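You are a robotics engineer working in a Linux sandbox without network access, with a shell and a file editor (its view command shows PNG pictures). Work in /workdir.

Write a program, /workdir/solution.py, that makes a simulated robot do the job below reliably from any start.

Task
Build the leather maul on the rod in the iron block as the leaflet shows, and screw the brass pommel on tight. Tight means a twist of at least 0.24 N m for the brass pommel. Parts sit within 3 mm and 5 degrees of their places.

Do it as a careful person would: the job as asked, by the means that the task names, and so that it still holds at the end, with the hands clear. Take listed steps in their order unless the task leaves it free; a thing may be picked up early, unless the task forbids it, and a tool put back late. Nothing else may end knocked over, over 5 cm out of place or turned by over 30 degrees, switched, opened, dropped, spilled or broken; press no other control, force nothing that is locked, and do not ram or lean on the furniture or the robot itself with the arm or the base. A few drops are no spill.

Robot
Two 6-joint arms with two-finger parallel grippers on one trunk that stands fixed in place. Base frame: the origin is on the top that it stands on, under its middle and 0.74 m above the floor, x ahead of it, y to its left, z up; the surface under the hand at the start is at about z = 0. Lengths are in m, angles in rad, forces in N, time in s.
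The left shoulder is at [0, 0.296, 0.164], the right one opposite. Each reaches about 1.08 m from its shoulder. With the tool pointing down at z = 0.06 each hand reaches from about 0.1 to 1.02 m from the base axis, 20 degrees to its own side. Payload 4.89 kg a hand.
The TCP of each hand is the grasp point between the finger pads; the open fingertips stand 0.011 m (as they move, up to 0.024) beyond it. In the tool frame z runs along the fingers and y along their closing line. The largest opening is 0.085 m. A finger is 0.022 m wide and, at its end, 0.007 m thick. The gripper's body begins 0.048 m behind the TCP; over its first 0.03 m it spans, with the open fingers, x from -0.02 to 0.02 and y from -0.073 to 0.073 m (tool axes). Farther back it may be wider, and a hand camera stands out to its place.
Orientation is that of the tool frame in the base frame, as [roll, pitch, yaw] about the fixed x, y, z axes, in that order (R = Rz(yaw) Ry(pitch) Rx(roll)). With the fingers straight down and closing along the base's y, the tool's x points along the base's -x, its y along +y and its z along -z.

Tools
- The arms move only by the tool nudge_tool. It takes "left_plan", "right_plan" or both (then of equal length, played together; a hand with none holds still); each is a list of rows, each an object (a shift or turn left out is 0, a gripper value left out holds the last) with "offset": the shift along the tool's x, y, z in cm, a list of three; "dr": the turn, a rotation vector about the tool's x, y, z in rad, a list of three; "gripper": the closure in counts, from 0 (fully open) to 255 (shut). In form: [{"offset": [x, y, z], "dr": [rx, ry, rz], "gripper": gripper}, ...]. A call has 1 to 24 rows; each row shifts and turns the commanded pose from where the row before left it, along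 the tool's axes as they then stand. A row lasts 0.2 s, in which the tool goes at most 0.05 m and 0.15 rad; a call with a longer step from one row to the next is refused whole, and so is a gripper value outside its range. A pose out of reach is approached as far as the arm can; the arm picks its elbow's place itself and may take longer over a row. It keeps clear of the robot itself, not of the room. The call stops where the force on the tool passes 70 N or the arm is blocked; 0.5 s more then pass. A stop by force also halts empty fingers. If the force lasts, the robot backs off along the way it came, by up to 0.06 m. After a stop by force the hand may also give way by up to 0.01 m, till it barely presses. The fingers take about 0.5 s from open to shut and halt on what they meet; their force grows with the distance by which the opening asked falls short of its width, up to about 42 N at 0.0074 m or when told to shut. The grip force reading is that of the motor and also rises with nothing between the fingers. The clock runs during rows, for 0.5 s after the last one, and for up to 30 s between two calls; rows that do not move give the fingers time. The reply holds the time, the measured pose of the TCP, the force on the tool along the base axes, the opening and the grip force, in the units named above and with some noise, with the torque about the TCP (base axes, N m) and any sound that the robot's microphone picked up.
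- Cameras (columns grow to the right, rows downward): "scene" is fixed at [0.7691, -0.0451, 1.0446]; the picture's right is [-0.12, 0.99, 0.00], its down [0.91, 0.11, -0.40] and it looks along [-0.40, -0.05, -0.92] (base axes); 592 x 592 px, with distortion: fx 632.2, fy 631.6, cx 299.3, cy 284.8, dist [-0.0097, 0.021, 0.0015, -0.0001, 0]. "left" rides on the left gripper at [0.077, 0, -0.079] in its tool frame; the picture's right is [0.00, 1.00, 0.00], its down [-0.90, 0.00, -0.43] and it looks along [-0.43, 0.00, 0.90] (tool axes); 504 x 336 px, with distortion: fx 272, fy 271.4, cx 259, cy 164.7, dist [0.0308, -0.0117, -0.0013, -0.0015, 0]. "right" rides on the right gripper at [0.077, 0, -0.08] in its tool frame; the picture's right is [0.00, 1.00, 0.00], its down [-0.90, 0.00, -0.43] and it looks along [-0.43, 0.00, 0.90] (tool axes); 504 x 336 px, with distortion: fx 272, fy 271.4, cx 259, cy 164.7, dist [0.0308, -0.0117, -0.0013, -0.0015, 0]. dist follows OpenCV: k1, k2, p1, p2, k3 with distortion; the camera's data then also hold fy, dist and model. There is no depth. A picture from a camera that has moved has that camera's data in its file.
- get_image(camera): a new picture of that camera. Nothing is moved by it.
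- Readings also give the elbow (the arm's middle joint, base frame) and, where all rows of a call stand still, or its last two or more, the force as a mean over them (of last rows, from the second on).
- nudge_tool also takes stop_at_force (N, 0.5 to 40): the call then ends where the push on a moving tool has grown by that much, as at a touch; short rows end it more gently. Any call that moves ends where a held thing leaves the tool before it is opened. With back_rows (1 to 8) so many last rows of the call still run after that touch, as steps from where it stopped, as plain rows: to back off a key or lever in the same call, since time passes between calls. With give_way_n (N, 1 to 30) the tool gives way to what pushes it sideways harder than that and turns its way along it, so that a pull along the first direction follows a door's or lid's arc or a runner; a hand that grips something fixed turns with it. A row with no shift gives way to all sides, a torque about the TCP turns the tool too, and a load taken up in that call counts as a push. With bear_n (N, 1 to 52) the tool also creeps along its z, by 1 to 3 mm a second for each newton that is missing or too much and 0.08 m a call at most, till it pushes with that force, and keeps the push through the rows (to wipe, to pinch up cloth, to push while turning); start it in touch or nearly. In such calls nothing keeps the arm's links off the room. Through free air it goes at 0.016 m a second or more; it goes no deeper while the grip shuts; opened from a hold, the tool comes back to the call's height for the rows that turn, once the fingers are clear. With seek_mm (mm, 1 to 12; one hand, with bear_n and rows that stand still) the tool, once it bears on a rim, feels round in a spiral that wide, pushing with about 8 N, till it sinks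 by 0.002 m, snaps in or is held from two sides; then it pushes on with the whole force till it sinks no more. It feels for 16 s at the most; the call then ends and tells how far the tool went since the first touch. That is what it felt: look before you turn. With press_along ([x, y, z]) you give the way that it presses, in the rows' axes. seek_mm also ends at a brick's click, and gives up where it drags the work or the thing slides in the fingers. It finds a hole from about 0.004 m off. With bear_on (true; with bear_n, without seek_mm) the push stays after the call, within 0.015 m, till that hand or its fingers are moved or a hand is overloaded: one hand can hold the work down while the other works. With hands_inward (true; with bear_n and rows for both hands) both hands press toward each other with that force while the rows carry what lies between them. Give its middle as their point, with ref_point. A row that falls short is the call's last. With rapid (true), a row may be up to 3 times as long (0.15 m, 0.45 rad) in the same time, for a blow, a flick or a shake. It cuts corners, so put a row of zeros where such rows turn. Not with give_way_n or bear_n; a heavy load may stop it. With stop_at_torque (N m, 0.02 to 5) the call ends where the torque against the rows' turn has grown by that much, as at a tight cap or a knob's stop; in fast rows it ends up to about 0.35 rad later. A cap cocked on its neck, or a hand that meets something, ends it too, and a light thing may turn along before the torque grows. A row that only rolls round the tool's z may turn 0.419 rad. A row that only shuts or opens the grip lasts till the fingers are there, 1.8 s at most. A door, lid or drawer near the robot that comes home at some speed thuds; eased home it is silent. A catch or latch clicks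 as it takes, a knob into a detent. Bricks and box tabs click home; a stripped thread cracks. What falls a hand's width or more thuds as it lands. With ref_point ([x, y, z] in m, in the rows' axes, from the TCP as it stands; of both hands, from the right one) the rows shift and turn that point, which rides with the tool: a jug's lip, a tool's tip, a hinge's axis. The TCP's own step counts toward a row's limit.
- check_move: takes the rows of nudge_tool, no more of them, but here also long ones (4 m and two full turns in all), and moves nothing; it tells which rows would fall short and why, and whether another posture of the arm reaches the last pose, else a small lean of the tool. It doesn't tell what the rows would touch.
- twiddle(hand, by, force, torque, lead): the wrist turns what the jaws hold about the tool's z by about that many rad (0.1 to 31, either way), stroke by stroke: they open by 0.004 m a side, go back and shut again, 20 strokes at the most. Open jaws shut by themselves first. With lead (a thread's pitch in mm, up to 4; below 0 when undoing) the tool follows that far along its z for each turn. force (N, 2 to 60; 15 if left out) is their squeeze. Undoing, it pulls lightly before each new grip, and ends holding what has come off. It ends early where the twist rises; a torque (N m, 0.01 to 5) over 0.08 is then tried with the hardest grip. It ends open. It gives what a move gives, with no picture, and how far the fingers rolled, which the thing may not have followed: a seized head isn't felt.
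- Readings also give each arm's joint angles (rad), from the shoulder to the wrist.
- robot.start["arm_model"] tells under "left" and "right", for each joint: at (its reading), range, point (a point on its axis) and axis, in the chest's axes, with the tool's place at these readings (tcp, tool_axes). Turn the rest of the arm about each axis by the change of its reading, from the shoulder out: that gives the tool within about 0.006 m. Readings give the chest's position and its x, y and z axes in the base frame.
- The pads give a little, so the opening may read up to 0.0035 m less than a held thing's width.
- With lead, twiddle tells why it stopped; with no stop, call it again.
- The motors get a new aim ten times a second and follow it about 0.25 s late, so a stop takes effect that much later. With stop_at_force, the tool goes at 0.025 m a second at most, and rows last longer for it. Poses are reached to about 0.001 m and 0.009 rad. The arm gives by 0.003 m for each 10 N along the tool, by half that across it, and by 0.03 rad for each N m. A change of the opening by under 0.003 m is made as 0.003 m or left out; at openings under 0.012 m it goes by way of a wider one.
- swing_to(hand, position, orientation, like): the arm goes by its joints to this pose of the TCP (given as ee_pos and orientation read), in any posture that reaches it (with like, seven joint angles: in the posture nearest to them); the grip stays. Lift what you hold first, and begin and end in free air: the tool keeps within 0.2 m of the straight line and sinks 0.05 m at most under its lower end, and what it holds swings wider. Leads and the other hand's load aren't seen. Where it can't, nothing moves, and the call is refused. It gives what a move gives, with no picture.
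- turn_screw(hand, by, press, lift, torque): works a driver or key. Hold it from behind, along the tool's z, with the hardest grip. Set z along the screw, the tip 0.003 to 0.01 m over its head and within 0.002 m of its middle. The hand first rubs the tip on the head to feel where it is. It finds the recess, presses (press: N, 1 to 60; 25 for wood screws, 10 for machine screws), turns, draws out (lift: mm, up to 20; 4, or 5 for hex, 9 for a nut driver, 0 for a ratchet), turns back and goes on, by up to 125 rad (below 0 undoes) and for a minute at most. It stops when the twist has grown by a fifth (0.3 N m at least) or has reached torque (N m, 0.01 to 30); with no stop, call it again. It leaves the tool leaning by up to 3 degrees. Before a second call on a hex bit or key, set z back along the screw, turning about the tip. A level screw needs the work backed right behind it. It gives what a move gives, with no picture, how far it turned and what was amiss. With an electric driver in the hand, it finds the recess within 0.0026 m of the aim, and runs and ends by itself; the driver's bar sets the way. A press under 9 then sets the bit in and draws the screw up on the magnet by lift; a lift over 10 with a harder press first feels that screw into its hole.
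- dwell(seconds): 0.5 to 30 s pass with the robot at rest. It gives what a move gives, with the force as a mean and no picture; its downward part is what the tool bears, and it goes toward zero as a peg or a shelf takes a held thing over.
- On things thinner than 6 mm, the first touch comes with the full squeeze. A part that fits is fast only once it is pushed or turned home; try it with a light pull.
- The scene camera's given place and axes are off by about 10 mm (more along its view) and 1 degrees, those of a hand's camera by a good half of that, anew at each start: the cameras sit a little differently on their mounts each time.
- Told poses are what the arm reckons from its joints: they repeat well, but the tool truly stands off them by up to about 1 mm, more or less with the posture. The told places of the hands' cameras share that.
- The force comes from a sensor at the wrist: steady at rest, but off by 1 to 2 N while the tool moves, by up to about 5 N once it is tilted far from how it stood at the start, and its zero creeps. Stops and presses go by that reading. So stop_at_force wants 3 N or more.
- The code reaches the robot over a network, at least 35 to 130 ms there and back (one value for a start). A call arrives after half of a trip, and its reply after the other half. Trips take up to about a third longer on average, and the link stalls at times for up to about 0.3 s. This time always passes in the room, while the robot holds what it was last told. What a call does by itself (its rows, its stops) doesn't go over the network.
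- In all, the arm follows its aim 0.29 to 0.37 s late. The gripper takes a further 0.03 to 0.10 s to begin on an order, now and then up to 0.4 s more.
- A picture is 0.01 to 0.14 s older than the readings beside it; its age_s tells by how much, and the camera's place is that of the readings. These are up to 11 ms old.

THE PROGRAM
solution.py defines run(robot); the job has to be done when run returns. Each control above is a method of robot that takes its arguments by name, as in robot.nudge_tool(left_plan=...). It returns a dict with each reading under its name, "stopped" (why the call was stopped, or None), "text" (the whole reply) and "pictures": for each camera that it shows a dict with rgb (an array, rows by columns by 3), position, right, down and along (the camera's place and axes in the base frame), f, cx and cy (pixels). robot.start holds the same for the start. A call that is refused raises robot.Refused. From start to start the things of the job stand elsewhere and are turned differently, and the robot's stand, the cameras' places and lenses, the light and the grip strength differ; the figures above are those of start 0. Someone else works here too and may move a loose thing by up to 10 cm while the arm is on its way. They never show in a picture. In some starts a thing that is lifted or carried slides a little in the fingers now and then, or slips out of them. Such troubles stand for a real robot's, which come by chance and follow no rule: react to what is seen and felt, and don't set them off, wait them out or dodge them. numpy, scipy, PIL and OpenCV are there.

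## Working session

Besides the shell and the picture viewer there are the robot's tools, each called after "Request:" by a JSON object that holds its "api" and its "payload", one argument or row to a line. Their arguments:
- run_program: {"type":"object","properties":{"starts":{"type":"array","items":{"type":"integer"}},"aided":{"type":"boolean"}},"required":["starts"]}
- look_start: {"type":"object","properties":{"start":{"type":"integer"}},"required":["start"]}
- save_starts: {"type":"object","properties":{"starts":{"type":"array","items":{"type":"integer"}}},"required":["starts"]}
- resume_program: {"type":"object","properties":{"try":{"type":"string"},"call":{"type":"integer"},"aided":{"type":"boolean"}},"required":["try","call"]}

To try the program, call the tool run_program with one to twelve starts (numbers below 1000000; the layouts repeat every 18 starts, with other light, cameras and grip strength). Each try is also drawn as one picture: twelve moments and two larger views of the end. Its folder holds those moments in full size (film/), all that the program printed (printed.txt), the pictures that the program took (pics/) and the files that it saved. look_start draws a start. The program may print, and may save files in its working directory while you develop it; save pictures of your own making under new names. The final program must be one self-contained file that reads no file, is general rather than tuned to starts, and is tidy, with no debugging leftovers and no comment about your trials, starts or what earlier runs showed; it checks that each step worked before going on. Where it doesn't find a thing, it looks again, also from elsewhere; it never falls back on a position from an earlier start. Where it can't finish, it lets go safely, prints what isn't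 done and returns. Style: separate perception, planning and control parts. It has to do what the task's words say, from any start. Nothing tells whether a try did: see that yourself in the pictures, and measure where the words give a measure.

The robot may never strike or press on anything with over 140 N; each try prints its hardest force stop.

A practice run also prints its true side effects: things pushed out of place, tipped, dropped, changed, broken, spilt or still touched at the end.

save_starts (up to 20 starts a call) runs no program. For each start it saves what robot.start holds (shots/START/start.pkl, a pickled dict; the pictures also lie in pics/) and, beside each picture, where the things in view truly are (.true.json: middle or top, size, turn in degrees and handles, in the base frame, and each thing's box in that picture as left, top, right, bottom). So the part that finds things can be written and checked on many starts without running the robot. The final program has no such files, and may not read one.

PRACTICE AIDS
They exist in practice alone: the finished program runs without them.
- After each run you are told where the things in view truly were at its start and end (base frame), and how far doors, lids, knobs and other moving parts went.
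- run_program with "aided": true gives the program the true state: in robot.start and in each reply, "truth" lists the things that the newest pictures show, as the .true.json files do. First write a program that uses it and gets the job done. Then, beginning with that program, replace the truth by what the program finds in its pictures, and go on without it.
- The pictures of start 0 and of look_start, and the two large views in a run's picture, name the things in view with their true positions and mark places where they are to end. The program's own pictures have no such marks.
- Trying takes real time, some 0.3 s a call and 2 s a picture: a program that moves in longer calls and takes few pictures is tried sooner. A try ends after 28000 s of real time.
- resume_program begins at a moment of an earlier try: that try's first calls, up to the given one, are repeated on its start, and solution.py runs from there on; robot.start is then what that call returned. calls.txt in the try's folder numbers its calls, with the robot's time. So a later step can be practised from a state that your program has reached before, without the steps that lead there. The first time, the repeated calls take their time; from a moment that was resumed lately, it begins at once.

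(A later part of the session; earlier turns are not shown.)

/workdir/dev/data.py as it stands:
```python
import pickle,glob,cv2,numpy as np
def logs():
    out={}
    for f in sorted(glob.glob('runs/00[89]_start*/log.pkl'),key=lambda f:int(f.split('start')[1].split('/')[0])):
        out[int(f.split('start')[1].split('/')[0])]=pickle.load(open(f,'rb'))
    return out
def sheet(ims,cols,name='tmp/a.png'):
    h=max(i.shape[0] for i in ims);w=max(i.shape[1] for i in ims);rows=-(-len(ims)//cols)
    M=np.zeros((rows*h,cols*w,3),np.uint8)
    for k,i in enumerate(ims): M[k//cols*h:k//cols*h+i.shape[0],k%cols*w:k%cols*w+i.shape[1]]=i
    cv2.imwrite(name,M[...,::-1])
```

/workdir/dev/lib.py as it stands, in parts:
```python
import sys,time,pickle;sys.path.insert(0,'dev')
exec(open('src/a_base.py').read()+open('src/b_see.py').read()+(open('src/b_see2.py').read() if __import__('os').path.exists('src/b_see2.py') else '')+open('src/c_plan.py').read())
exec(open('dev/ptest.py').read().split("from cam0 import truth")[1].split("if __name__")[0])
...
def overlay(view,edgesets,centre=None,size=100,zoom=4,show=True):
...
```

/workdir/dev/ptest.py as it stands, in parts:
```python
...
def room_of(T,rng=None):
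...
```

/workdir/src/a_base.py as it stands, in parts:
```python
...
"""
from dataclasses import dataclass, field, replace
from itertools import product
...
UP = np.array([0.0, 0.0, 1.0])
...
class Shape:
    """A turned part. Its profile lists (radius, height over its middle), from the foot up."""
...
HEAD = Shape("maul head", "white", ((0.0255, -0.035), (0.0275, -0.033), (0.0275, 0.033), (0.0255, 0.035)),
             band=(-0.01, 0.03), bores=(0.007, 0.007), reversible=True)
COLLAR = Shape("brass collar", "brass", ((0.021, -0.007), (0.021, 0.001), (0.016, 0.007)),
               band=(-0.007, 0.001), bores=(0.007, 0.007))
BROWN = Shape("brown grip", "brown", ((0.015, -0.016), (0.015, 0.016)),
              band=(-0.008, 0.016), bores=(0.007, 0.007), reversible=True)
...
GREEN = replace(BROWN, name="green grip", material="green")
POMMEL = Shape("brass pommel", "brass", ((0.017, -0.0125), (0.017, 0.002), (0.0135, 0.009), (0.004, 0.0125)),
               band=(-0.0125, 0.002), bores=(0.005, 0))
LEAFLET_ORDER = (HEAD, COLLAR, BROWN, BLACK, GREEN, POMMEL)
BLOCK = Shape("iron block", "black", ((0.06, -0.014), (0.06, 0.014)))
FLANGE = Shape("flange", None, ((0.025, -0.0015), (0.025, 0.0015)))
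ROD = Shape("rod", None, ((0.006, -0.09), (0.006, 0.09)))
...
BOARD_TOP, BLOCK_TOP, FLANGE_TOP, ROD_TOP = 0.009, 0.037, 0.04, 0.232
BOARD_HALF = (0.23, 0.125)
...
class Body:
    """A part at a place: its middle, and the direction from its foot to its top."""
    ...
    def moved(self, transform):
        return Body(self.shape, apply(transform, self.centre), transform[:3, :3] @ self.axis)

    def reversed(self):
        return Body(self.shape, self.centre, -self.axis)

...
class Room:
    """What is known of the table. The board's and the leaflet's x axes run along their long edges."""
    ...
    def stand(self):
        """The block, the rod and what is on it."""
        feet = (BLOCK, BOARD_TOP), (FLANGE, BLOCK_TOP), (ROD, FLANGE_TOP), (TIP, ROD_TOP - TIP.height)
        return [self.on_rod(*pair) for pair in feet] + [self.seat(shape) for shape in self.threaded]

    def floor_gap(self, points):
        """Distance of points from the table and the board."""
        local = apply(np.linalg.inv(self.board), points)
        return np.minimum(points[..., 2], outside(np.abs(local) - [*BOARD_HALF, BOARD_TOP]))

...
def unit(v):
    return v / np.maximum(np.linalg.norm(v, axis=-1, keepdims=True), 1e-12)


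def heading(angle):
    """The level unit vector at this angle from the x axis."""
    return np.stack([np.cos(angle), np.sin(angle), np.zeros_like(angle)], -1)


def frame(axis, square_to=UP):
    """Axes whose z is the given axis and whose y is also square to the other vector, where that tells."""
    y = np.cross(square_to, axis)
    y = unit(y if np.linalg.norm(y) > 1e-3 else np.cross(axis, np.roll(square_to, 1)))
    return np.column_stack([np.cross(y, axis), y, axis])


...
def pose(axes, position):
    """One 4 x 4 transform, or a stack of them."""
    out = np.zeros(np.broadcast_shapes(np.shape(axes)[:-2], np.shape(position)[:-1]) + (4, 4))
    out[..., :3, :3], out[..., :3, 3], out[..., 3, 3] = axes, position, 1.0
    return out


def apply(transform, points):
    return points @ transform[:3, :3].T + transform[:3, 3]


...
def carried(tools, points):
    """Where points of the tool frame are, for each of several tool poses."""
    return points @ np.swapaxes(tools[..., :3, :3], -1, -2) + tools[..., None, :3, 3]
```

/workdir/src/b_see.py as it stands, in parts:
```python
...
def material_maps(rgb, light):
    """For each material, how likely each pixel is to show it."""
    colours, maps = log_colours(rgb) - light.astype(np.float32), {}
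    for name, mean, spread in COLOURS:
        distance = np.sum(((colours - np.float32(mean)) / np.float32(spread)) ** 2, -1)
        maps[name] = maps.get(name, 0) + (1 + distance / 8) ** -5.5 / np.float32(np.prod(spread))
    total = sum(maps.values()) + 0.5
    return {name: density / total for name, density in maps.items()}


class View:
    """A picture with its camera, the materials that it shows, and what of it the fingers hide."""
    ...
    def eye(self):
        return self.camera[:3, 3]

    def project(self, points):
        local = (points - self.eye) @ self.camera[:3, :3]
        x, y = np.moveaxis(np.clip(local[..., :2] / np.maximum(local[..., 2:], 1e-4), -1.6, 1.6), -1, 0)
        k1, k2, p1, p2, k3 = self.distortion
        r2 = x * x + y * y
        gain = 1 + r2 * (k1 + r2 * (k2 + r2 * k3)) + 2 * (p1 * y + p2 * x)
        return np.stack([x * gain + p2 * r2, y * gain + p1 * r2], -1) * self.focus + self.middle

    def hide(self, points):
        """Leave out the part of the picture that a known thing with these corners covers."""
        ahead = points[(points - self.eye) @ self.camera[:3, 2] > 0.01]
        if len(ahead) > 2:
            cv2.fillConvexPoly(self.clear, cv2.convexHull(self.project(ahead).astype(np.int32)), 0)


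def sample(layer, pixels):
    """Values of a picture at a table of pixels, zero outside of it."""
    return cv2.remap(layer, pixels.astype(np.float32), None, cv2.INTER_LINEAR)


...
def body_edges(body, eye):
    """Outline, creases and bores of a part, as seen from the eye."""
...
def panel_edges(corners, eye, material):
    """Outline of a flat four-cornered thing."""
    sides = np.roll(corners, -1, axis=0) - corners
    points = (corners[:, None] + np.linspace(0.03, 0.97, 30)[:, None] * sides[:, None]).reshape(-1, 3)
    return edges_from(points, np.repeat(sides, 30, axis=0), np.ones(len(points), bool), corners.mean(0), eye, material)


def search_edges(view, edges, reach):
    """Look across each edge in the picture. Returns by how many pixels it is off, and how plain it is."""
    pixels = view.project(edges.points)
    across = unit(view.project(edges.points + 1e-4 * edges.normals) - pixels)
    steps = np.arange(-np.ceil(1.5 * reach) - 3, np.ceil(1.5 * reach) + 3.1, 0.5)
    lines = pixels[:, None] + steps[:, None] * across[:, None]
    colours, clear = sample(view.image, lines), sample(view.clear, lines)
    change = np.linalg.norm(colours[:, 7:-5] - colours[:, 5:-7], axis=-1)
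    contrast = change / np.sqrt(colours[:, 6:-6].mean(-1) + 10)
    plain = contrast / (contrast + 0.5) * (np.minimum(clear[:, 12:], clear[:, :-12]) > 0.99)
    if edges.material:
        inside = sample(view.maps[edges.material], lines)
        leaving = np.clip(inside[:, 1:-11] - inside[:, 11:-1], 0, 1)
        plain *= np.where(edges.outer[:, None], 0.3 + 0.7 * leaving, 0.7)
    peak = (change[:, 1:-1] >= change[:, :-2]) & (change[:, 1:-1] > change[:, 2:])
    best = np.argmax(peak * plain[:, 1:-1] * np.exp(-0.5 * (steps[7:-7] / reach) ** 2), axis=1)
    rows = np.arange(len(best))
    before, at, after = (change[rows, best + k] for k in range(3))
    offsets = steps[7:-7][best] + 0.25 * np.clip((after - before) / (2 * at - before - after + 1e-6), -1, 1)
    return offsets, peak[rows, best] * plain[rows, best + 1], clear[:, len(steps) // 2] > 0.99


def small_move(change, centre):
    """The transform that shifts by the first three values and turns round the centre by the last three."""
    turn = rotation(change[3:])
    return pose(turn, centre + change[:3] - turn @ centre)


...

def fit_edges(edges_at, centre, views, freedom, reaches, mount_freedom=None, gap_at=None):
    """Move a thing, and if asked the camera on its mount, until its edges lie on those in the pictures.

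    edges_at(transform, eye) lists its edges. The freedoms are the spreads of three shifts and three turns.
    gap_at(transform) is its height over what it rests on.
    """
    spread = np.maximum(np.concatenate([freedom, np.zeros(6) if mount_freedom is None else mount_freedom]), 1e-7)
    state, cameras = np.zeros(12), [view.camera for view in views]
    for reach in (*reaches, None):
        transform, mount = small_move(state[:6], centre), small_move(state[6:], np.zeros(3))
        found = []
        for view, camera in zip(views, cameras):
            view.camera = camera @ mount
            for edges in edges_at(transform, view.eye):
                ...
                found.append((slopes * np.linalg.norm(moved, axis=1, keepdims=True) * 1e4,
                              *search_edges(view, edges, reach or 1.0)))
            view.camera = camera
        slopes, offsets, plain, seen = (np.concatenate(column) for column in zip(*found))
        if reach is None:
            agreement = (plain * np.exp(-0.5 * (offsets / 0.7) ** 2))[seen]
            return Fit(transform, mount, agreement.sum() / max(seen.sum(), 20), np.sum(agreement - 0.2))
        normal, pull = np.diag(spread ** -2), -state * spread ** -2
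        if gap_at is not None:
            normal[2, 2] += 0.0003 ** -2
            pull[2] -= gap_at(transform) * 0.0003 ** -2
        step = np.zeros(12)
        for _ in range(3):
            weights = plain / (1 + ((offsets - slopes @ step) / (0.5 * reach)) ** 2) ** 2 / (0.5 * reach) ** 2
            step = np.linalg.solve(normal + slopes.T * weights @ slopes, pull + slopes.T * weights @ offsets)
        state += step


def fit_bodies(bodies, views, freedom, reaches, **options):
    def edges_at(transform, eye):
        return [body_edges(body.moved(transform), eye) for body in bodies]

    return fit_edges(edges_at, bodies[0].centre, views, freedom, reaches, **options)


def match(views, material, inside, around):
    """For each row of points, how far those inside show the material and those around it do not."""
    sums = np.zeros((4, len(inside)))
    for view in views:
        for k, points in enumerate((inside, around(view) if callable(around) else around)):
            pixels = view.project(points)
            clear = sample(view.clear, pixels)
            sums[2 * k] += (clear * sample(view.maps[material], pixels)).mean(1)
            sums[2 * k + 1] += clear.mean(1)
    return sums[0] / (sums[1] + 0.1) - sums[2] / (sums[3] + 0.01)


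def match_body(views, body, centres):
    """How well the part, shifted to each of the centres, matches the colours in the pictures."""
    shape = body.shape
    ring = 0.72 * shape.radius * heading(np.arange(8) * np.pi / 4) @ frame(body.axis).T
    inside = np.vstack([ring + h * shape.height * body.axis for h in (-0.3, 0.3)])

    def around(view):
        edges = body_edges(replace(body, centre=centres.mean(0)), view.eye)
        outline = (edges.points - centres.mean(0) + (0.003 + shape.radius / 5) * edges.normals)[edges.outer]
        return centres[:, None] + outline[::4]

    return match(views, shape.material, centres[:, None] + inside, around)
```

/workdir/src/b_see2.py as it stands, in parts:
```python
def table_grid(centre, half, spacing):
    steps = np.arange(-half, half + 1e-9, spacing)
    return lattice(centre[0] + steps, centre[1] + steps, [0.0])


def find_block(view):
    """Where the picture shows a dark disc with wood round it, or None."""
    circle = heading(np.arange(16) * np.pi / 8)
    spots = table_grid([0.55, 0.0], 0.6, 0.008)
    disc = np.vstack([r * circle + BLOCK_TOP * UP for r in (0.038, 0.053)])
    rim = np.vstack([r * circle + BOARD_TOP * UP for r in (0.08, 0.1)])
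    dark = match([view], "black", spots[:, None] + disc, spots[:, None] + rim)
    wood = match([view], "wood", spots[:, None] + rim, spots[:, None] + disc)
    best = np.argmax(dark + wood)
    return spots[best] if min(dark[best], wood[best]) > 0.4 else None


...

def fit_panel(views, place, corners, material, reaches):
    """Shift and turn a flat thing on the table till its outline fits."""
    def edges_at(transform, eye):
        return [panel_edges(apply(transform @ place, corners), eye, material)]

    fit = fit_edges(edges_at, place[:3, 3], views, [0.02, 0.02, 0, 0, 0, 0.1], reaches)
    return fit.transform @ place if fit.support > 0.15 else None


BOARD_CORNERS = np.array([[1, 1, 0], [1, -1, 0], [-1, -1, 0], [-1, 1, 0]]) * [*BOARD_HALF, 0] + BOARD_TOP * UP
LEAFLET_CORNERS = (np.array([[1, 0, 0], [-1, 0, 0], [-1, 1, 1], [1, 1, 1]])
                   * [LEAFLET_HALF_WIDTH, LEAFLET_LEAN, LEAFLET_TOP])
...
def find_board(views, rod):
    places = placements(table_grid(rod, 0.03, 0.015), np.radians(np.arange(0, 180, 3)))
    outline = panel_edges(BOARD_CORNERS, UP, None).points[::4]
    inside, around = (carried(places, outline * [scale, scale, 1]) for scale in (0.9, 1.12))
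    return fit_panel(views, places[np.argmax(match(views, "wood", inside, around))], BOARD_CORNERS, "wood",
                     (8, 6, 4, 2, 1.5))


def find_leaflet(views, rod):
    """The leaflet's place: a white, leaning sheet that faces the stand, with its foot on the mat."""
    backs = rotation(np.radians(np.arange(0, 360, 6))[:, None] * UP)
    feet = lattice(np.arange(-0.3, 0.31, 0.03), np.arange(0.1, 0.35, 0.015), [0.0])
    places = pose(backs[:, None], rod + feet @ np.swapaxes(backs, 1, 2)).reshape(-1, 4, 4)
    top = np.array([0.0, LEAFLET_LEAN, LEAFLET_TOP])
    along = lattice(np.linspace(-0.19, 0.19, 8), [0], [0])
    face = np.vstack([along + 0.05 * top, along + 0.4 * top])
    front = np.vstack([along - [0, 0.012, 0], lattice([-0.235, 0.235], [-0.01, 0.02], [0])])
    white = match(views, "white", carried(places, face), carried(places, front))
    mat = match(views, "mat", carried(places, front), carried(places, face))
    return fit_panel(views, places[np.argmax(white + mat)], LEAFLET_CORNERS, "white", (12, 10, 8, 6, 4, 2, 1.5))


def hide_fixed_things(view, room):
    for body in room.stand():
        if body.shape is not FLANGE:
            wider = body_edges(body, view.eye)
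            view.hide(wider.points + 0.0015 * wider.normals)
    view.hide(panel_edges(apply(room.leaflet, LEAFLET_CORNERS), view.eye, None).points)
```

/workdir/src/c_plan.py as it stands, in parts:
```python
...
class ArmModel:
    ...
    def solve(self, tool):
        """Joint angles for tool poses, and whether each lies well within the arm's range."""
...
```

View /workdir/tmp/a.png

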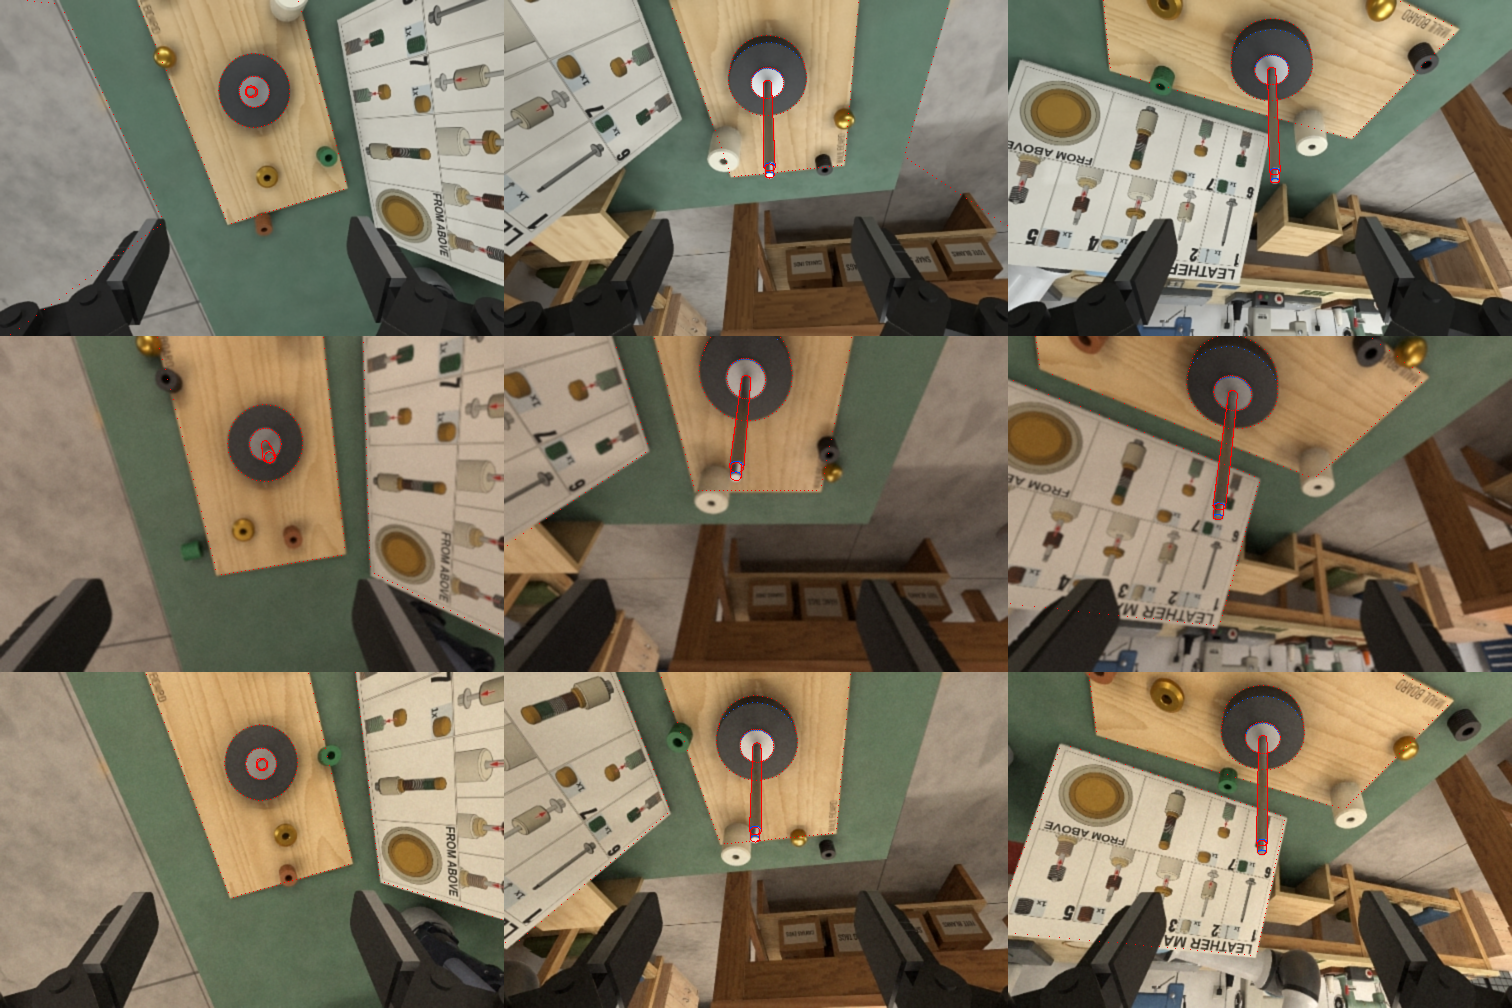

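```bash
cd /workdir && python - <<'E'
s=open('src/b_see2.py').read()
a=s.index('def fit_panel');b=s.index('BOARD_CORNERS = ')
s=s[:a]+'''def fit_panel(views, places, corners, material):
    """Of these rough places of a flat thing, the one where its outline fits best, made exact. None if none fits."""
    def fitted(place):
        def edges_at(transform, eye):
            return [panel_edges(apply(transform @ place, corners), eye, material)]

        fit = fit_edges(edges_at, place[:3, 3], views, [0.02, 0.02, 0, 0, 0, 0.1], (12, 10, 8, 6, 4, 2, 1.5))
        return fit.support, fit.transform @ place

    support, place = max(map(fitted, places), key=lambda pair: pair[0])
    return place if support > 0.2 else None


'''+s[b:]
s=s.replace('''    return fit_panel(views, places[np.argmax(match(views, "wood", inside, around))], BOARD_CORNERS, "wood",
                     (8, 6, 4, 2, 1.5))''','''    return fit_panel(views, [places[np.argmax(match(views, "wood", inside, around))]], BOARD_CORNERS, "wood")''')
s=s.replace('''    return fit_panel(views, places[np.argmax(white + mat)], LEAFLET_CORNERS, "white", (12, 10, 8, 6, 4, 2, 1.5))''','''    best_by_side = [side[np.argmax((white + mat)[side])] for side in np.split(np.arange(len(places)), 10)]
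    return fit_panel(views, places[best_by_side], LEAFLET_CORNERS, "white")''')
open('src/b_see2.py','w').write(s)
E
python tmp/t2.py | sed 's/.*board/board/' | tr '\n' ' '; cat > tmp/t3.py <<'E'
exec(open('dev/lib.py').read())
D=logs();C=pickle.load(open('tmp/cal.pkl','rb'));ims=[]
for i in (0,12):
    log,T=D[i];r,M,light=C[i];room=Room(*r);tr=room_of(T)
    V={l['tag']:View(l['pic'],light,M,l['tool'],l['opening']) for l in log[1:]}
    v=V['survey4'];E=[body_edges(b,v.eye) for b in room.stand()]
    ims+=[overlay(v,E,room.rod+.03*UP,100,3.8),overlay(v,[],room.rod+.22*UP,38,10)]
    if i==0:
        ims+=[overlay(V['maul head1'],[],tr.loose[HEAD].centre,126,3),overlay(V['brass collar1'],[],tr.loose[COLLAR].centre,76,5)]
    else: ims+=[overlay(V['green leather grip1'],[],tr.loose[GREEN].centre,76,5),overlay(V['brass pommel1'],[],tr.loose[POMMEL].centre,76,5)]
M=pickle.load(open('runs/006_start10/log.pkl','rb'));L=pickle.load(open('runs/004_start10/log.pkl','rb'))
for im,(x,y,s) in [(M[23][3]['rgb'],(247,150,63)),(M[23][3]['rgb'],(247,222,126)),(L[11][3]['rgb'],(247,200,126)),(M[27][3]['rgb'],(247,215,126))]:
    ims.append(cv2.resize(np.rot90(cv2.getRectSubPix(im,(s,s),(x,y)),2),(378,378),interpolation=cv2.INTER_CUBIC))
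sheet(ims,4)
E
python tmp/t3.py
```

```text
board [ 0.1 -0.1 -0.3] leaf [-1.4  1.  -0.4] 2.9 board [ 2.2 -0.4  0.2] leaf [-0.8  1.8 -0.2] 2.7 board [ 1.5 -0.9 -0.2] leaf [-2.   1.7 -0.1] 2.4 board [ 1.6 -0.8  0.1] leaf [ 0.6  0.5 -0.2] 3.0 board [ 0.5 -0.  -0.1] leaf [-1.6  2.8  0.5] 2.6 board [ 0.6 -0.7 -0.2] leaf [-0.6  0.3 -0.4] 2.4 board [ 2.4  0.8 -0.5] leaf [-1.   2.   0.1] 3.0 board [ 1.4 -0.6  0.6] leaf [-0.4  1.1  0.1] 2.5 board [2.  1.3 0.3] leaf [ 0.8  1.9 -0.1] 2.7 board [2.5 0.2 0.6] leaf [-2.3  2.  -0.6] 2.4 board [ 0.6 -0.9 -0. ] leaf [ 1.4  0.6 -0.4] 2.4 board [ 2.   0.3 -0.3] leaf [-1.7  1.2 -0.5] 2.4 board [-1.9  0.2  0.1] leaf [0.7 2.  0.1] 2.3 board [0.5 0.3 0.5] leaf [0.1 1.2 0.2] 2.4 
```

View /workdir/tmp/a.png

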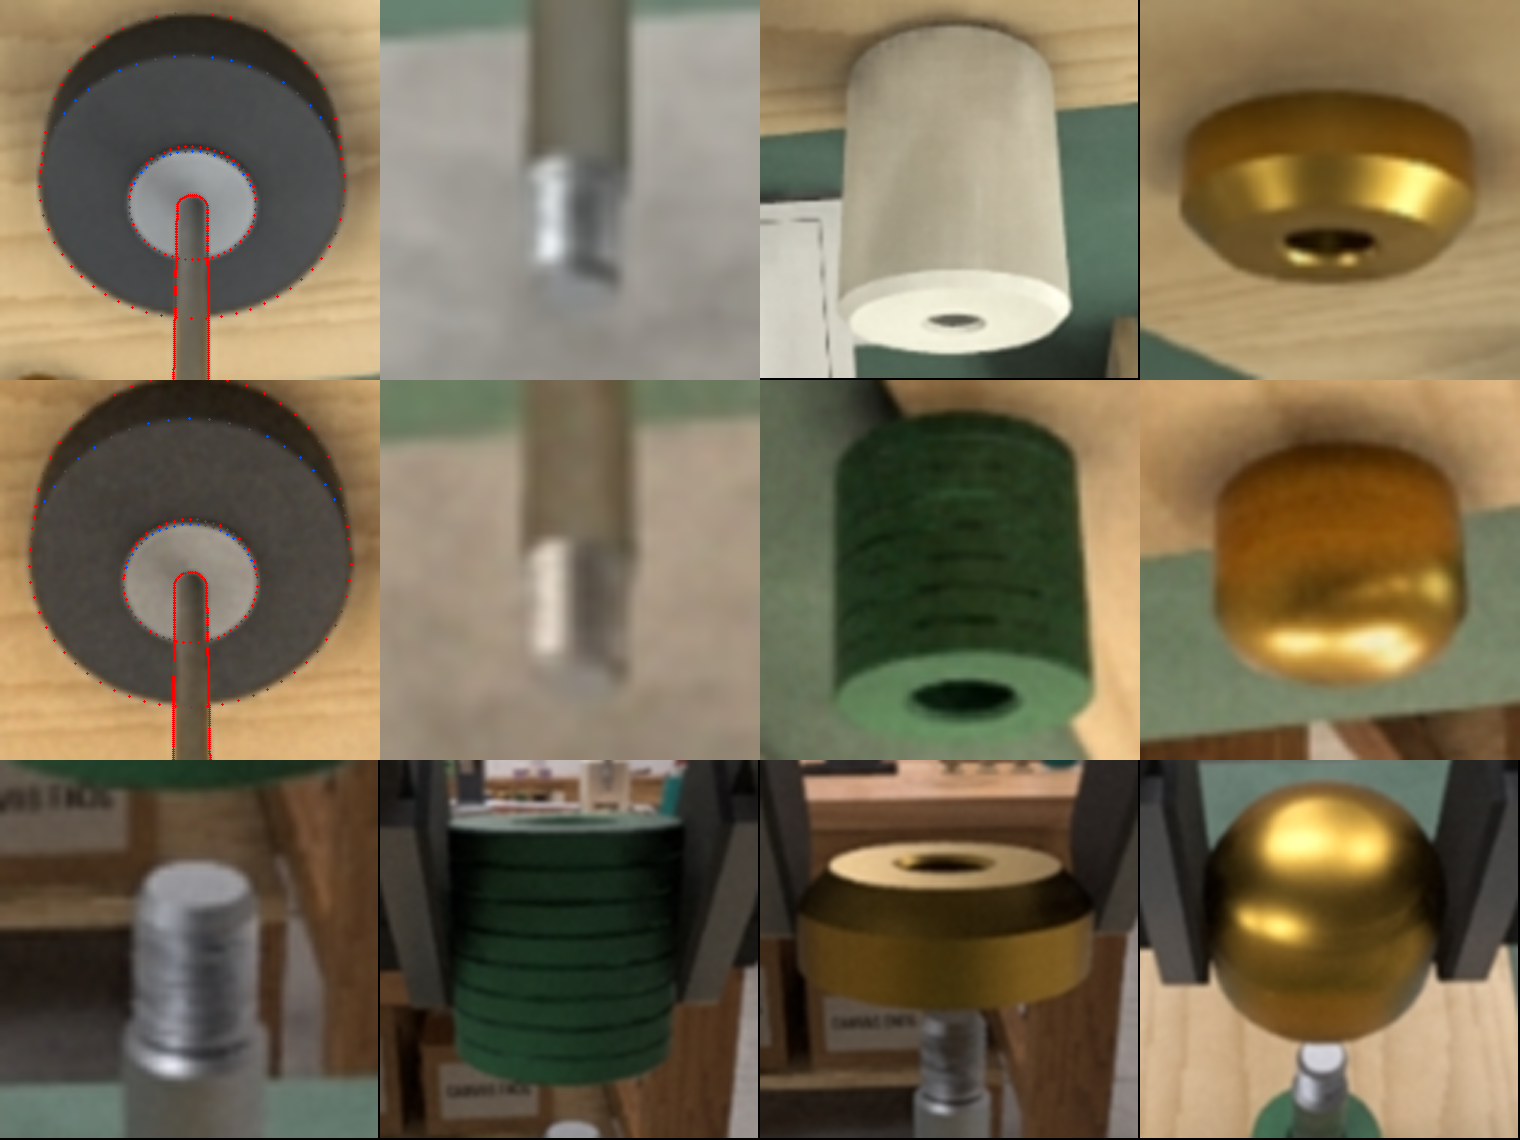

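```bash
cd /workdir && python - <<'E'
s=open('src/b_see.py').read()
s=s.replace(", mount_freedom=None, gap_at=None):",", mount_freedom=None):").replace("    gap_at(transform) is its height over what it rests on.\n","")
s=s.replace('''        if gap_at is not None:
            normal[2, 2] += 0.0003 ** -2
            pull[2] -= gap_at(transform) * 0.0003 ** -2
''','')
s=s.replace("around(view) if callable(around) else around","around")
s=s[:s.index('\n\ndef match_body')]
a=s.index('    def hide(self, points)');b=s.index('def sample(')
s=s[:a]+'''    def without(self, things):
        """This view, less what known things cover. Each thing is given by points on its outline."""
        view = copy(self)
        view.clear = self.clear.copy()
        for points in things:
            ahead = points[(points - self.eye) @ self.camera[:3, 2] > 0.01]
            if len(ahead) > 2:
                cv2.fillConvexPoly(view.clear, cv2.convexHull(self.project(ahead).round().astype(np.int32)), 0)
        return view

    def seen_from(self, origin):
        """This view, with its camera given in the frame of that pose."""
        view = copy(self)
        view.camera = np.linalg.inv(origin) @ self.camera
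        return view


'''+s[b:]
s=s.replace("    return {name: density / total for name, density in maps.items()}\n","    maps[\"table\"] = maps[\"mat\"] + maps[\"wood\"]\n    return {name: density / total for name, density in maps.items()}\n")
s=s.replace('''def match(views, material, inside, around):
    """For each row of points, how far those inside show the material and those around it do not."""
    sums = np.zeros((4, len(inside)))
    for view in views:
        for k, points in enumerate((inside, around)):
            pixels = view.project(points)
            clear = sample(view.clear, pixels)
            sums[2 * k] += (clear * sample(view.maps[material], pixels)).mean(1)
            sums[2 * k + 1] += clear.mean(1)
    return sums[0] / (sums[1] + 0.1) - sums[2] / (sums[3] + 0.01)
''','''def shares(views, points, *materials):
    """For each row of points, what share of them shows each of the materials."""
    shown, seen = 0, 0.1
    for view in views:
        pixels = view.project(points)
        clear = sample(view.clear, pixels)
        shown += np.array([(clear * sample(view.maps[material], pixels)).mean(1) for material in materials])
        seen += clear.mean(1)
    return shown / seen


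def contrast(views, inner, inner_material, outer, outer_material):
    """For each row of points, how well the inner ones show the one material and the outer ones the other."""
    right, wrong = shares(views, inner, inner_material, outer_material)
    stray, around = shares(views, outer, inner_material, outer_material)
    return (right - wrong + around - stray) / 2
''')
s=s.replace("    contrast = change / np.sqrt(colours[:, 6:-6].mean(-1) + 10)\n    plain = contrast / (contrast + 0.5)","    strength = change / np.sqrt(colours[:, 6:-6].mean(-1) + 10)\n    plain = strength / (strength + 0.5)")
open('src/b_see.py','w').write(s)

s=open('src/b_see2.py').read()
s=s.replace('''    dark = match([view], "black", spots[:, None] + disc, spots[:, None] + rim)
    wood = match([view], "wood", spots[:, None] + rim, spots[:, None] + disc)
    best = np.argmax(dark + wood)
    return spots[best] if min(dark[best], wood[best]) > 0.4 else None
''','''    scores = contrast([view], spots[:, None] + disc, "black", spots[:, None] + rim, "wood")
    return spots[np.argmax(scores)] if scores.max() > 0.55 else None
''')
s=s.replace('match(views, "wood", inside, around)','contrast(views, inside, "wood", around, "mat")')
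s=s.replace('''    white = match(views, "white", carried(places, face), carried(places, front))
    mat = match(views, "mat", carried(places, front), carried(places, face))
''','''    scores = contrast(views, carried(places, face), "white", carried(places, front), "mat")
''').replace("(white + mat)[side]","scores[side]")
s=s[:s.index('def hide_fixed_things')]+'''def for_part(views, room, shape):
    """The views, less the fixed things that could hide this part or be taken for it."""
    fixed = [body for body in room.stand() if body.shape is not BLOCK or shape.material == BLOCK.material]
    return [view.without([panel_edges(apply(room.leaflet, LEAFLET_CORNERS), view.eye, None).points]
                         + [body_edges(body, view.eye).points for body in fixed]) for view in views]


def colour_match(views, room, shape, axis, spots):
    """The part's middles when it rests on these spots, and how well the colours agree with each."""
    upright = abs(axis[2])
    rest = upright * shape.height / 2 + np.sqrt(1 - upright ** 2) * shape.radius
    centres = spots + (room.ground(spots) + rest)[:, None] * UP
    circle = heading(np.arange(8) * np.pi / 4)
    inside = np.vstack([0.8 * shape.radius * circle + h * shape.height * UP for h in (-0.35, 0.35)]) @ frame(axis).T
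    around = (shape.radius + shape.height / 2 + 0.008) * circle
    return centres, contrast(views, centres[:, None] + inside, shape.material, centres[:, None] + around, "table")


def fit_part(views, body, reaches=(4, 2.5, 1.5, 1, 1)):
    fit = fit_bodies([body], views, [0.006] * 3 + [0.25] * 3, reaches)
    return body.moved(fit.transform), fit


def pose_part(views, room, shape, spot):
    """How the part rests near this spot: upright, tipped over the board's edge, on its side or upside down."""
    level = heading(np.radians(np.arange(0, 180 if shape.reversible else 360, 30)))
    tipped = unit(UP + 0.35 * np.vstack([room.board[:3, :2].T, -room.board[:3, :2].T]))
    fits = []
    for axis in (UP, *tipped, *level) + (() if shape.reversible else (-UP,)):
        centres, scores = colour_match(views, room, shape, axis, table_grid(spot, 0.018, 0.003))
        fits.append(fit_part(views, Body(shape, centres[np.argmax(scores)], axis)))
    body, fit = max(fits, key=lambda pair: pair[1].evidence)
    return (body.reversed() if shape.reversible and body.axis[2] < 0 else body), fit


def likely_spots(views, room, shape, centre, half):
    """Up to three separate spots within that range whose colours could be the part's, the best first."""
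    spots = table_grid(centre, half, 0.01)
    scores, found = colour_match(views, room, shape, UP, spots)[1], []
    while scores.max() > 0.3 and len(found) < 3:
        found.append(spots[np.argmax(scores)])
        scores[np.linalg.norm(spots - found[-1], axis=1) < 0.045] = 0
    return found


def find_part(views, room, shape, centre, half):
    """The part, if the views show it within that range of the centre."""
    views = for_part(views, room, shape)
    twins = [s for s in LEAFLET_ORDER if s.material == shape.material and s not in (shape, *room.threaded)]
    for spot in likely_spots(views, room, shape, centre, half):
        body, fit = pose_part(views, room, shape, spot)
        if fit.support > 0.25 and all(pose_part(views, room, twin, spot)[1].support < fit.support for twin in twins):
            return body
    return None
'''
open('src/b_see2.py','w').write(s)
s=open('src/a_base.py').read()
s=s.replace("from dataclasses","from copy import copy\nfrom dataclasses",1)
s=s.replace('''    def floor_gap(self, points):''','''    def ground(self, spots):
        """The height of what a part would rest on at these spots."""
        on_board = np.all(np.abs(apply(np.linalg.inv(self.board), spots)[..., :2]) < BOARD_HALF, -1)
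        on_block = np.linalg.norm((spots - self.rod)[..., :2], axis=-1) < BLOCK.radius
        return np.where(on_block, BLOCK_TOP, on_board * BOARD_TOP)

    def floor_gap(self, points):''')
s=s.replace('((0.017, -0.0125), (0.017, 0.002), (0.0135, 0.009), (0.004, 0.0125))','((0.017, -0.0125), (0.017, 0.002), (0.0157, 0.006), (0.012, 0.0094), (0.0065, 0.0117), (0.001, 0.0125))')
open('src/a_base.py','w').write(s)
E
cat > tmp/t4.py <<'E'
exec(open('dev/lib.py').read())
D=logs();C=pickle.load(open('tmp/cal.pkl','rb'));ims=[];R={}
for i,(log,T) in D.items():
    r,M,light=C[i];room=Room(*r);t0=time.time()
    V={l['tag']:View(l['pic'],light,M,l['tool'],l['opening']) for l in log[1:]};LT={l['tag']:l['truth'] for l in log}
    S=[V[f'survey{k}'] for k in range(6)];T0={}
    for k in range(6): T0.update(LT[f'survey{k}'])
    row=[]
    for n,s in zip(names,LEAFLET_ORDER):
        b=find_part(S,room,s,room.rod,.45);e='none' if b is None else '%.0f'%(1000*np.linalg.norm(b.centre-T0[n]['centre']))
        if n+'1' not in V or n+'0' not in V or n not in LT[n+'1']: row.append(e+' -');continue
        t=LT[n+'1'][n];W=[V[n+'0'],V[n+'1']];b=find_part(W,room,s,np.array(t['centre']),.06)
        if b is None: row.append(e+' NONE');continue
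        f=fit_part(for_part(W,room,s),b)[1];tilt=np.degrees(np.arccos(b.axis[2]))
        row.append('%s %s t%.0f/%d s%.2f'%(e,np.round((b.centre-t['centre'])*1000).astype(int),tilt,t['tilt'],f.support));R[i,n]=(b.centre,b.axis)
    print(i,' | '.join(row),round(time.time()-t0),flush=True)
pickle.dump(R,open('tmp/poses.pkl','wb'))
E
python tmp/t4.py
```

```text
0 2 [1 0 2] t1/0 s0.47 | 2 [-1  0  1] t1/0 s0.53 | 2 [-1 -2 -1] t16/21 s0.39 | 2 [-2  4  4] t16/0 s0.43 | 1 [ 5 -8 -5] t89/0 s0.43 | 2 [ 0 -1  1] t5/0 s0.60 12
1 1 [1 2 2] t3/0 s0.40 | 3 [1 0 1] t2/0 s0.47 | 4 [1 1 2] t88/90 s0.42 | 2 [0 1 2] t0/0 s0.43 | 2 [-2  0  2] t0/0 s0.36 | 10 [-1  1  2] t5/0 s0.60 10
2 2 NONE | none [0 0 2] t0/0 s0.58 | 2 [1 1 1] t1/0 s0.40 | 2 [1 1 2] t1/0 s0.43 | 2 [0 0 1] t90/90 s0.52 | 481 [-1  1  3] t6/0 s0.68 13
3 0 [1 2 1] t0/0 s0.41 | 2 [1 0 1] t2/0 s0.49 | 2 [2 0 1] t1/0 s0.40 | 2 [1 1 1] t1/0 s0.38 | 3 NONE | 9 [0 0 1] t9/0 s0.59 10
4 3 [2 1 3] t1/0 s0.46 | 1 [ 0 -1  2] t1/0 s0.47 | 2 [0 1 2] t87/90 s0.39 | 3 [-1  0  2] t84/90 s0.42 | 1 [ 0 -1  2] t1/0 s0.38 | 9 [1 0 2] t4/0 s0.61 11
5 2 [1 0 3] t3/0 s0.47 | none [-2 -1  2] t20/22 s0.48 | 2 [-3  1  2] t3/0 s0.33 | 4 [-3  8  7] t6/0 s0.51 | 1 [2 1 2] t1/0 s0.44 | 1 [1 0 4] t16/18 s0.47 11
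7 3 NONE | 2 [1 0 0] t174/0 s0.35 | 2 [0 1 4] t9/0 s0.30 | 2 [0 1 0] t1/0 s0.26 | 3 NONE | 3 [0 0 3] t22/23 s0.44 11
9 2 [0 0 3] t15/15 s0.40 | 1 [ 1 -1  2] t1/0 s0.49 | 2 [ 2 -1  0] t4/0 s0.35 | 2 [0 1 2] t1/0 s0.40 | 1 [3 0 0] t90/0 s0.32 | 3 [ 1 -1  3] t6/0 s0.61 11
10 2 [-3 -3 -1] t7/0 s0.37 | 2 [0 0 1] t1/0 s0.49 | 2 [1 0 2] t1/0 s0.37 | 1 [-1  0  1] t2/0 s0.40 | 1 [0 1 0] t0/0 s0.36 | 1 [0 0 1] t5/0 s0.61 11
11 3 NONE | 3 [0 0 3] t1/0 s0.48 | 2 [ 0 -1  2] t16/18 s0.37 | 2 [ 44 -57   7] t21/0 s0.27 | 2 [0 0 0] t88/90 s0.38 | 3 [ 0 -1  3] t16/18 s0.49 10
12 2 [ 0 -1  1] t1/0 s0.40 | 1 [1 0 5] t9/0 s0.50 | 1 NONE | 3 [2 0 2] t2/0 s0.44 | 1 [ 0 -1  1] t1/0 s0.38 | 3 [1 0 2] t7/0 s0.62 11
14 3 NONE | 1 [ 0 -1  1] t2/0 s0.45 | 2 [1 1 1] t1/0 s0.36 | 666 [0 1 1] t3/0 s0.37 | 1 [2 1 2] t7/0 s0.33 | 9 [-1  1  2] t4/0 s0.57 11
16 2 NONE | 2 [0 0 2] t1/0 s0.46 | 1 [0 1 1] t1/0 s0.34 | 3 [0 1 2] t0/0 s0.35 | 1 [1 0 2] t10/0 s0.30 | 3 [0 0 3] t4/0 s0.62 11
17 1 [-5  6  8] t16/0 s0.36 | 1 [0 0 2] t1/0 s0.49 | 2 [-16 -49   4] t20/0 s0.26 | 1 [0 0 2] t1/0 s0.43 | 1 [1 0 1] t1/0 s0.40 | 3 [0 0 2] t8/0 s0.60 10
```

```bash
cd /workdir && cat > dev/dims.py <<'E'
exec(open('dev/lib.py').read())
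D=logs();C=pickle.load(open('tmp/cal.pkl','rb'))
TIP=Shape('tip',None,((.005,-.006),(.005,.005),(.004,.006)))
SH=dict(block=BLOCK,flange=FLANGE,rod=ROD,tip=TIP,head=HEAD,collar=COLLAR,grip=BROWN,pommel=POMMEL)
keys=['head','collar','grip','grip','grip','pommel'];foot=dict(block=.009,flange=.037,rod=.04,tip=.22)
prof={k:np.array(s.profile) for k,s in SH.items()};bore={k:np.array(s.bores,float) for k,s in SH.items()}
idx={};n=0
for k in SH: idx[k]=n;n+=2*len(prof[k])+2
ND=n;sets=[]
for i,(log,T) in D.items():
    r,M,light=C[i];room=Room(*r);V={l['tag']:View(l['pic'],light,np.eye(4),l['tool'],l['opening']) for l in log[1:]};LT={l['tag']:l['truth'] for l in log}
    objs=[dict(xy=room.rod.copy(),parts=[(k,None,foot[k]+SH[k].height/2) for k in foot],tags=[f'survey{k}' for k in range(6)]+[t for t in V if t[-1]=='0' and 'survey' not in t])]
    for nme,s,k in zip(names,LEAFLET_ORDER,keys):
        a,b=LT.get(nme+'0',{}).get(nme),LT.get(nme+'1',{}).get(nme)
        if a and b and a['centre']==b['centre'] and b['tilt']<2: objs.append(dict(xy=np.array(b['centre'])*[1,1,0],parts=[(k,s.material,(0.009 if b['foot_top_z'][0]>.005 else 0)+s.height/2)],tags=[nme+'0',nme+'1']))
    sets.append(dict(i=i,V=V,told={t:v.camera for t,v in V.items()},M=M,objs=objs,room=room))
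off=ND
for S in sets: S['o']=off;off+=6+2*len(S['objs'])
x0={k:p.copy() for k,p in prof.items()}
for it,reach in enumerate([3,2,2,1.5,1.5,1,1,1]):
    H=np.eye(off)/.002**2;g=np.zeros(off);stat={}
    for S in sets:
        for j,ob in enumerate(S['objs']):
            for t in ob['tags']:
                v=S['V'][t];v.camera=S['told'][t]@S['M']
                for k,mat,z in ob['parts']:
                    sh=replace(SH[k],profile=tuple(map(tuple,prof[k])),bores=tuple(bore[k]),material=mat or SH[k].material);b=Body(sh,ob['xy']+z*UP,UP)
                    e=body_edges(b,v.eye);d,pl,seen=search_edges(v,e,reach)
                    sc=np.linalg.norm(v.project(e.points+1e-4*e.normals)-v.project(e.points),axis=1)*1e4
                    J=np.zeros((len(d),off));loc=e.normals@v.camera[:3,:3];o=S['o']
                    J[:,o:o+3]=-loc;J[:,o+3:o+6]=np.cross(loc,(e.points-v.eye)@v.camera[:3,:3])*3;J[:,o+6+2*j:o+8+2*j]=e.normals[:,:2]
                    q=e.points-b.centre;rr=np.hypot(q[:,0],q[:,1]);nr=np.sum(e.normals[:,:2]*q[:,:2],1)/rr;nz=e.normals[:,2];P=prof[k]
                    isb=np.zeros(len(d),bool)
                    for m,end in enumerate((0,-1)):
                        w=(np.abs(rr-bore[k][m])<1e-7)&(np.abs(q[:,2]-P[end,1])<1e-7);isb|=w;J[w,idx[k]+2*len(P)+m]=nr[w]
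                    for m in range(len(P)):
                        w=np.interp(q[:,2],P[:,1],np.eye(len(P))[m]);J[:,idx[k]+2*m]=w*nr*~isb;J[:,idx[k]+2*m+1]=w*nz*(m>0)
                    J*=sc[:,None];w=pl/(1+(d/(.5*reach))**2)**2/(.5*reach)**2*(0.15 if k in('rod','flange','tip') else 1)
                    u=np.flatnonzero(np.abs(J).sum(0));Ju=J[:,u];H[np.ix_(u,u)]+=Ju.T*w@Ju;g[u]+=Ju.T*w@d
                    stat.setdefault(k,[]).append(np.mean((pl*np.exp(-.5*(d/.7)**2))[seen]) if seen.sum()>10 else np.nan)
    for k in SH:
        a=idx[k];g[a:a+2*len(prof[k])]-=(prof[k]-x0[k]).ravel()/.002**2
    st=np.linalg.solve(H,g)
    for k in SH:
        a=idx[k];m=len(prof[k]);prof[k]=prof[k]+st[a:a+2*m].reshape(-1,2);bore[k]=bore[k]+st[a+2*m:a+2*m+2]
    for S in sets:
        o=S['o'];S['M']=S['M']@small_move(st[o:o+6]*[1,1,1,3,3,3],np.zeros(3))
        for j,ob in enumerate(S['objs']): ob['xy']=ob['xy']+[*st[o+6+2*j:o+8+2*j],0]
    print(it,{k:round(float(np.nanmean(v)),2) for k,v in stat.items()},flush=True)
for k in SH: print(k,np.round(prof[k]*1000,2).tolist(),np.round(bore[k]*1000,2))
for S in sets: print(S['i'],np.round((S['M']-C[S['i']][1])[:3,3]*1000,1),np.round(np.degrees(Rotation.from_matrix(S['M'][:3,:3].T@C[S['i']][1][:3,:3]).as_rotvec()),2),end=' ')
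pickle.dump({S['i']:S['M'] for S in sets},open('tmp/mounts.pkl','wb'))
E
python dev/dims.py
```

```text
0 {'block': 0.5, 'flange': 0.59, 'rod': 0.57, 'tip': 0.48, 'head': 0.25, 'collar': 0.25, 'grip': 0.22, 'pommel': 0.27}
1 {'block': 0.54, 'flange': 0.64, 'rod': 0.61, 'tip': 0.54, 'head': 0.44, 'collar': 0.4, 'grip': 0.4, 'pommel': 0.37}
2 {'block': 0.57, 'flange': 0.67, 'rod': 0.62, 'tip': 0.57, 'head': 0.49, 'collar': 0.45, 'grip': 0.52, 'pommel': 0.41}
3 {'block': 0.6, 'flange': 0.7, 'rod': 0.64, 'tip': 0.58, 'head': 0.51, 'collar': 0.48, 'grip': 0.56, 'pommel': 0.44}
4 {'block': 0.62, 'flange': 0.73, 'rod': 0.66, 'tip': 0.59, 'head': 0.53, 'collar': 0.49, 'grip': 0.58, 'pommel': 0.45}
5 {'block': 0.63, 'flange': 0.75, 'rod': 0.66, 'tip': 0.59, 'head': 0.54, 'collar': 0.52, 'grip': 0.6, 'pommel': 0.46}
6 {'block': 0.64, 'flange': 0.76, 'rod': 0.66, 'tip': 0.6, 'head': 0.55, 'collar': 0.54, 'grip': 0.62, 'pommel': 0.47}
7 {'block': 0.65, 'flange': 0.76, 'rod': 0.66, 'tip': 0.6, 'head': 0.56, 'collar': 0.55, 'grip': 0.62, 'pommel': 0.48}
block [[59.36, -14.0], [59.64, 12.67]] [0. 0.]
flange [[23.89, -1.5], [24.91, 0.88]] [0. 0.]
rod [[5.77, -90.0], [5.96, 87.63]] [0. 0.]
tip [[5.83, -6.0], [4.38, 4.71], [3.88, 5.41]] [0. 0.]
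head [[23.92, -35.0], [28.01, -32.17], [28.06, 31.75], [25.04, 34.78]] [7.  6.3]
collar [[21.1, -7.0], [20.93, 1.58], [15.94, 6.7]] [7.   6.65]
grip [[15.77, -16.0], [15.9, 15.46]] [7.   6.32]
pommel [[16.17, -12.5], [16.97, 2.57], [16.55, 4.77], [11.13, 9.02], [6.57, 10.88], [1.0, 12.5]] [5. 0.]
0 [ 0.3 -0.8  4.4] [-0.09  0.01  0.12] 1 [-0.1 -1.6  4.5] [ 0.02 -0.05  0.08] 2 [ 1.  -2.6  4.3] [ 0.14  0.18 -0.11] 3 [-1.1 -0.4  3.8] [-0.11 -0.16  0.05] 4 [ 0.  -2.3  4.2] [ 0.11  0.02 -0.04] 5 [ 0.2 -4.1  2.4] [ 0.39  0.06 -0.07] 7 [-0.3 -1.8  4.5] [ 0.04 -0.01 -0.08] 9 [ 0.7 -2.8  3.9] [ 0.18  0.13 -0.1 ] 10 [-0.7 -0.6  3.8] [-0.08 -0.1  -0.03] 11 [ 0.3 -2.3  4.5] [0.1  0.04 0.07] 12 [-0.6 -1.8  3.9] [ 0.04 -0.1   0.15] 14 [-0.2 -1.2  4.9] [-0.06 -0.02  0.  ] 16 [ 0.6 -2.1  5.3] [ 0.04  0.12 -0.04] 17 [ 0.4 -1.2  4.3] [-0.04  0.09 -0.07] 
```

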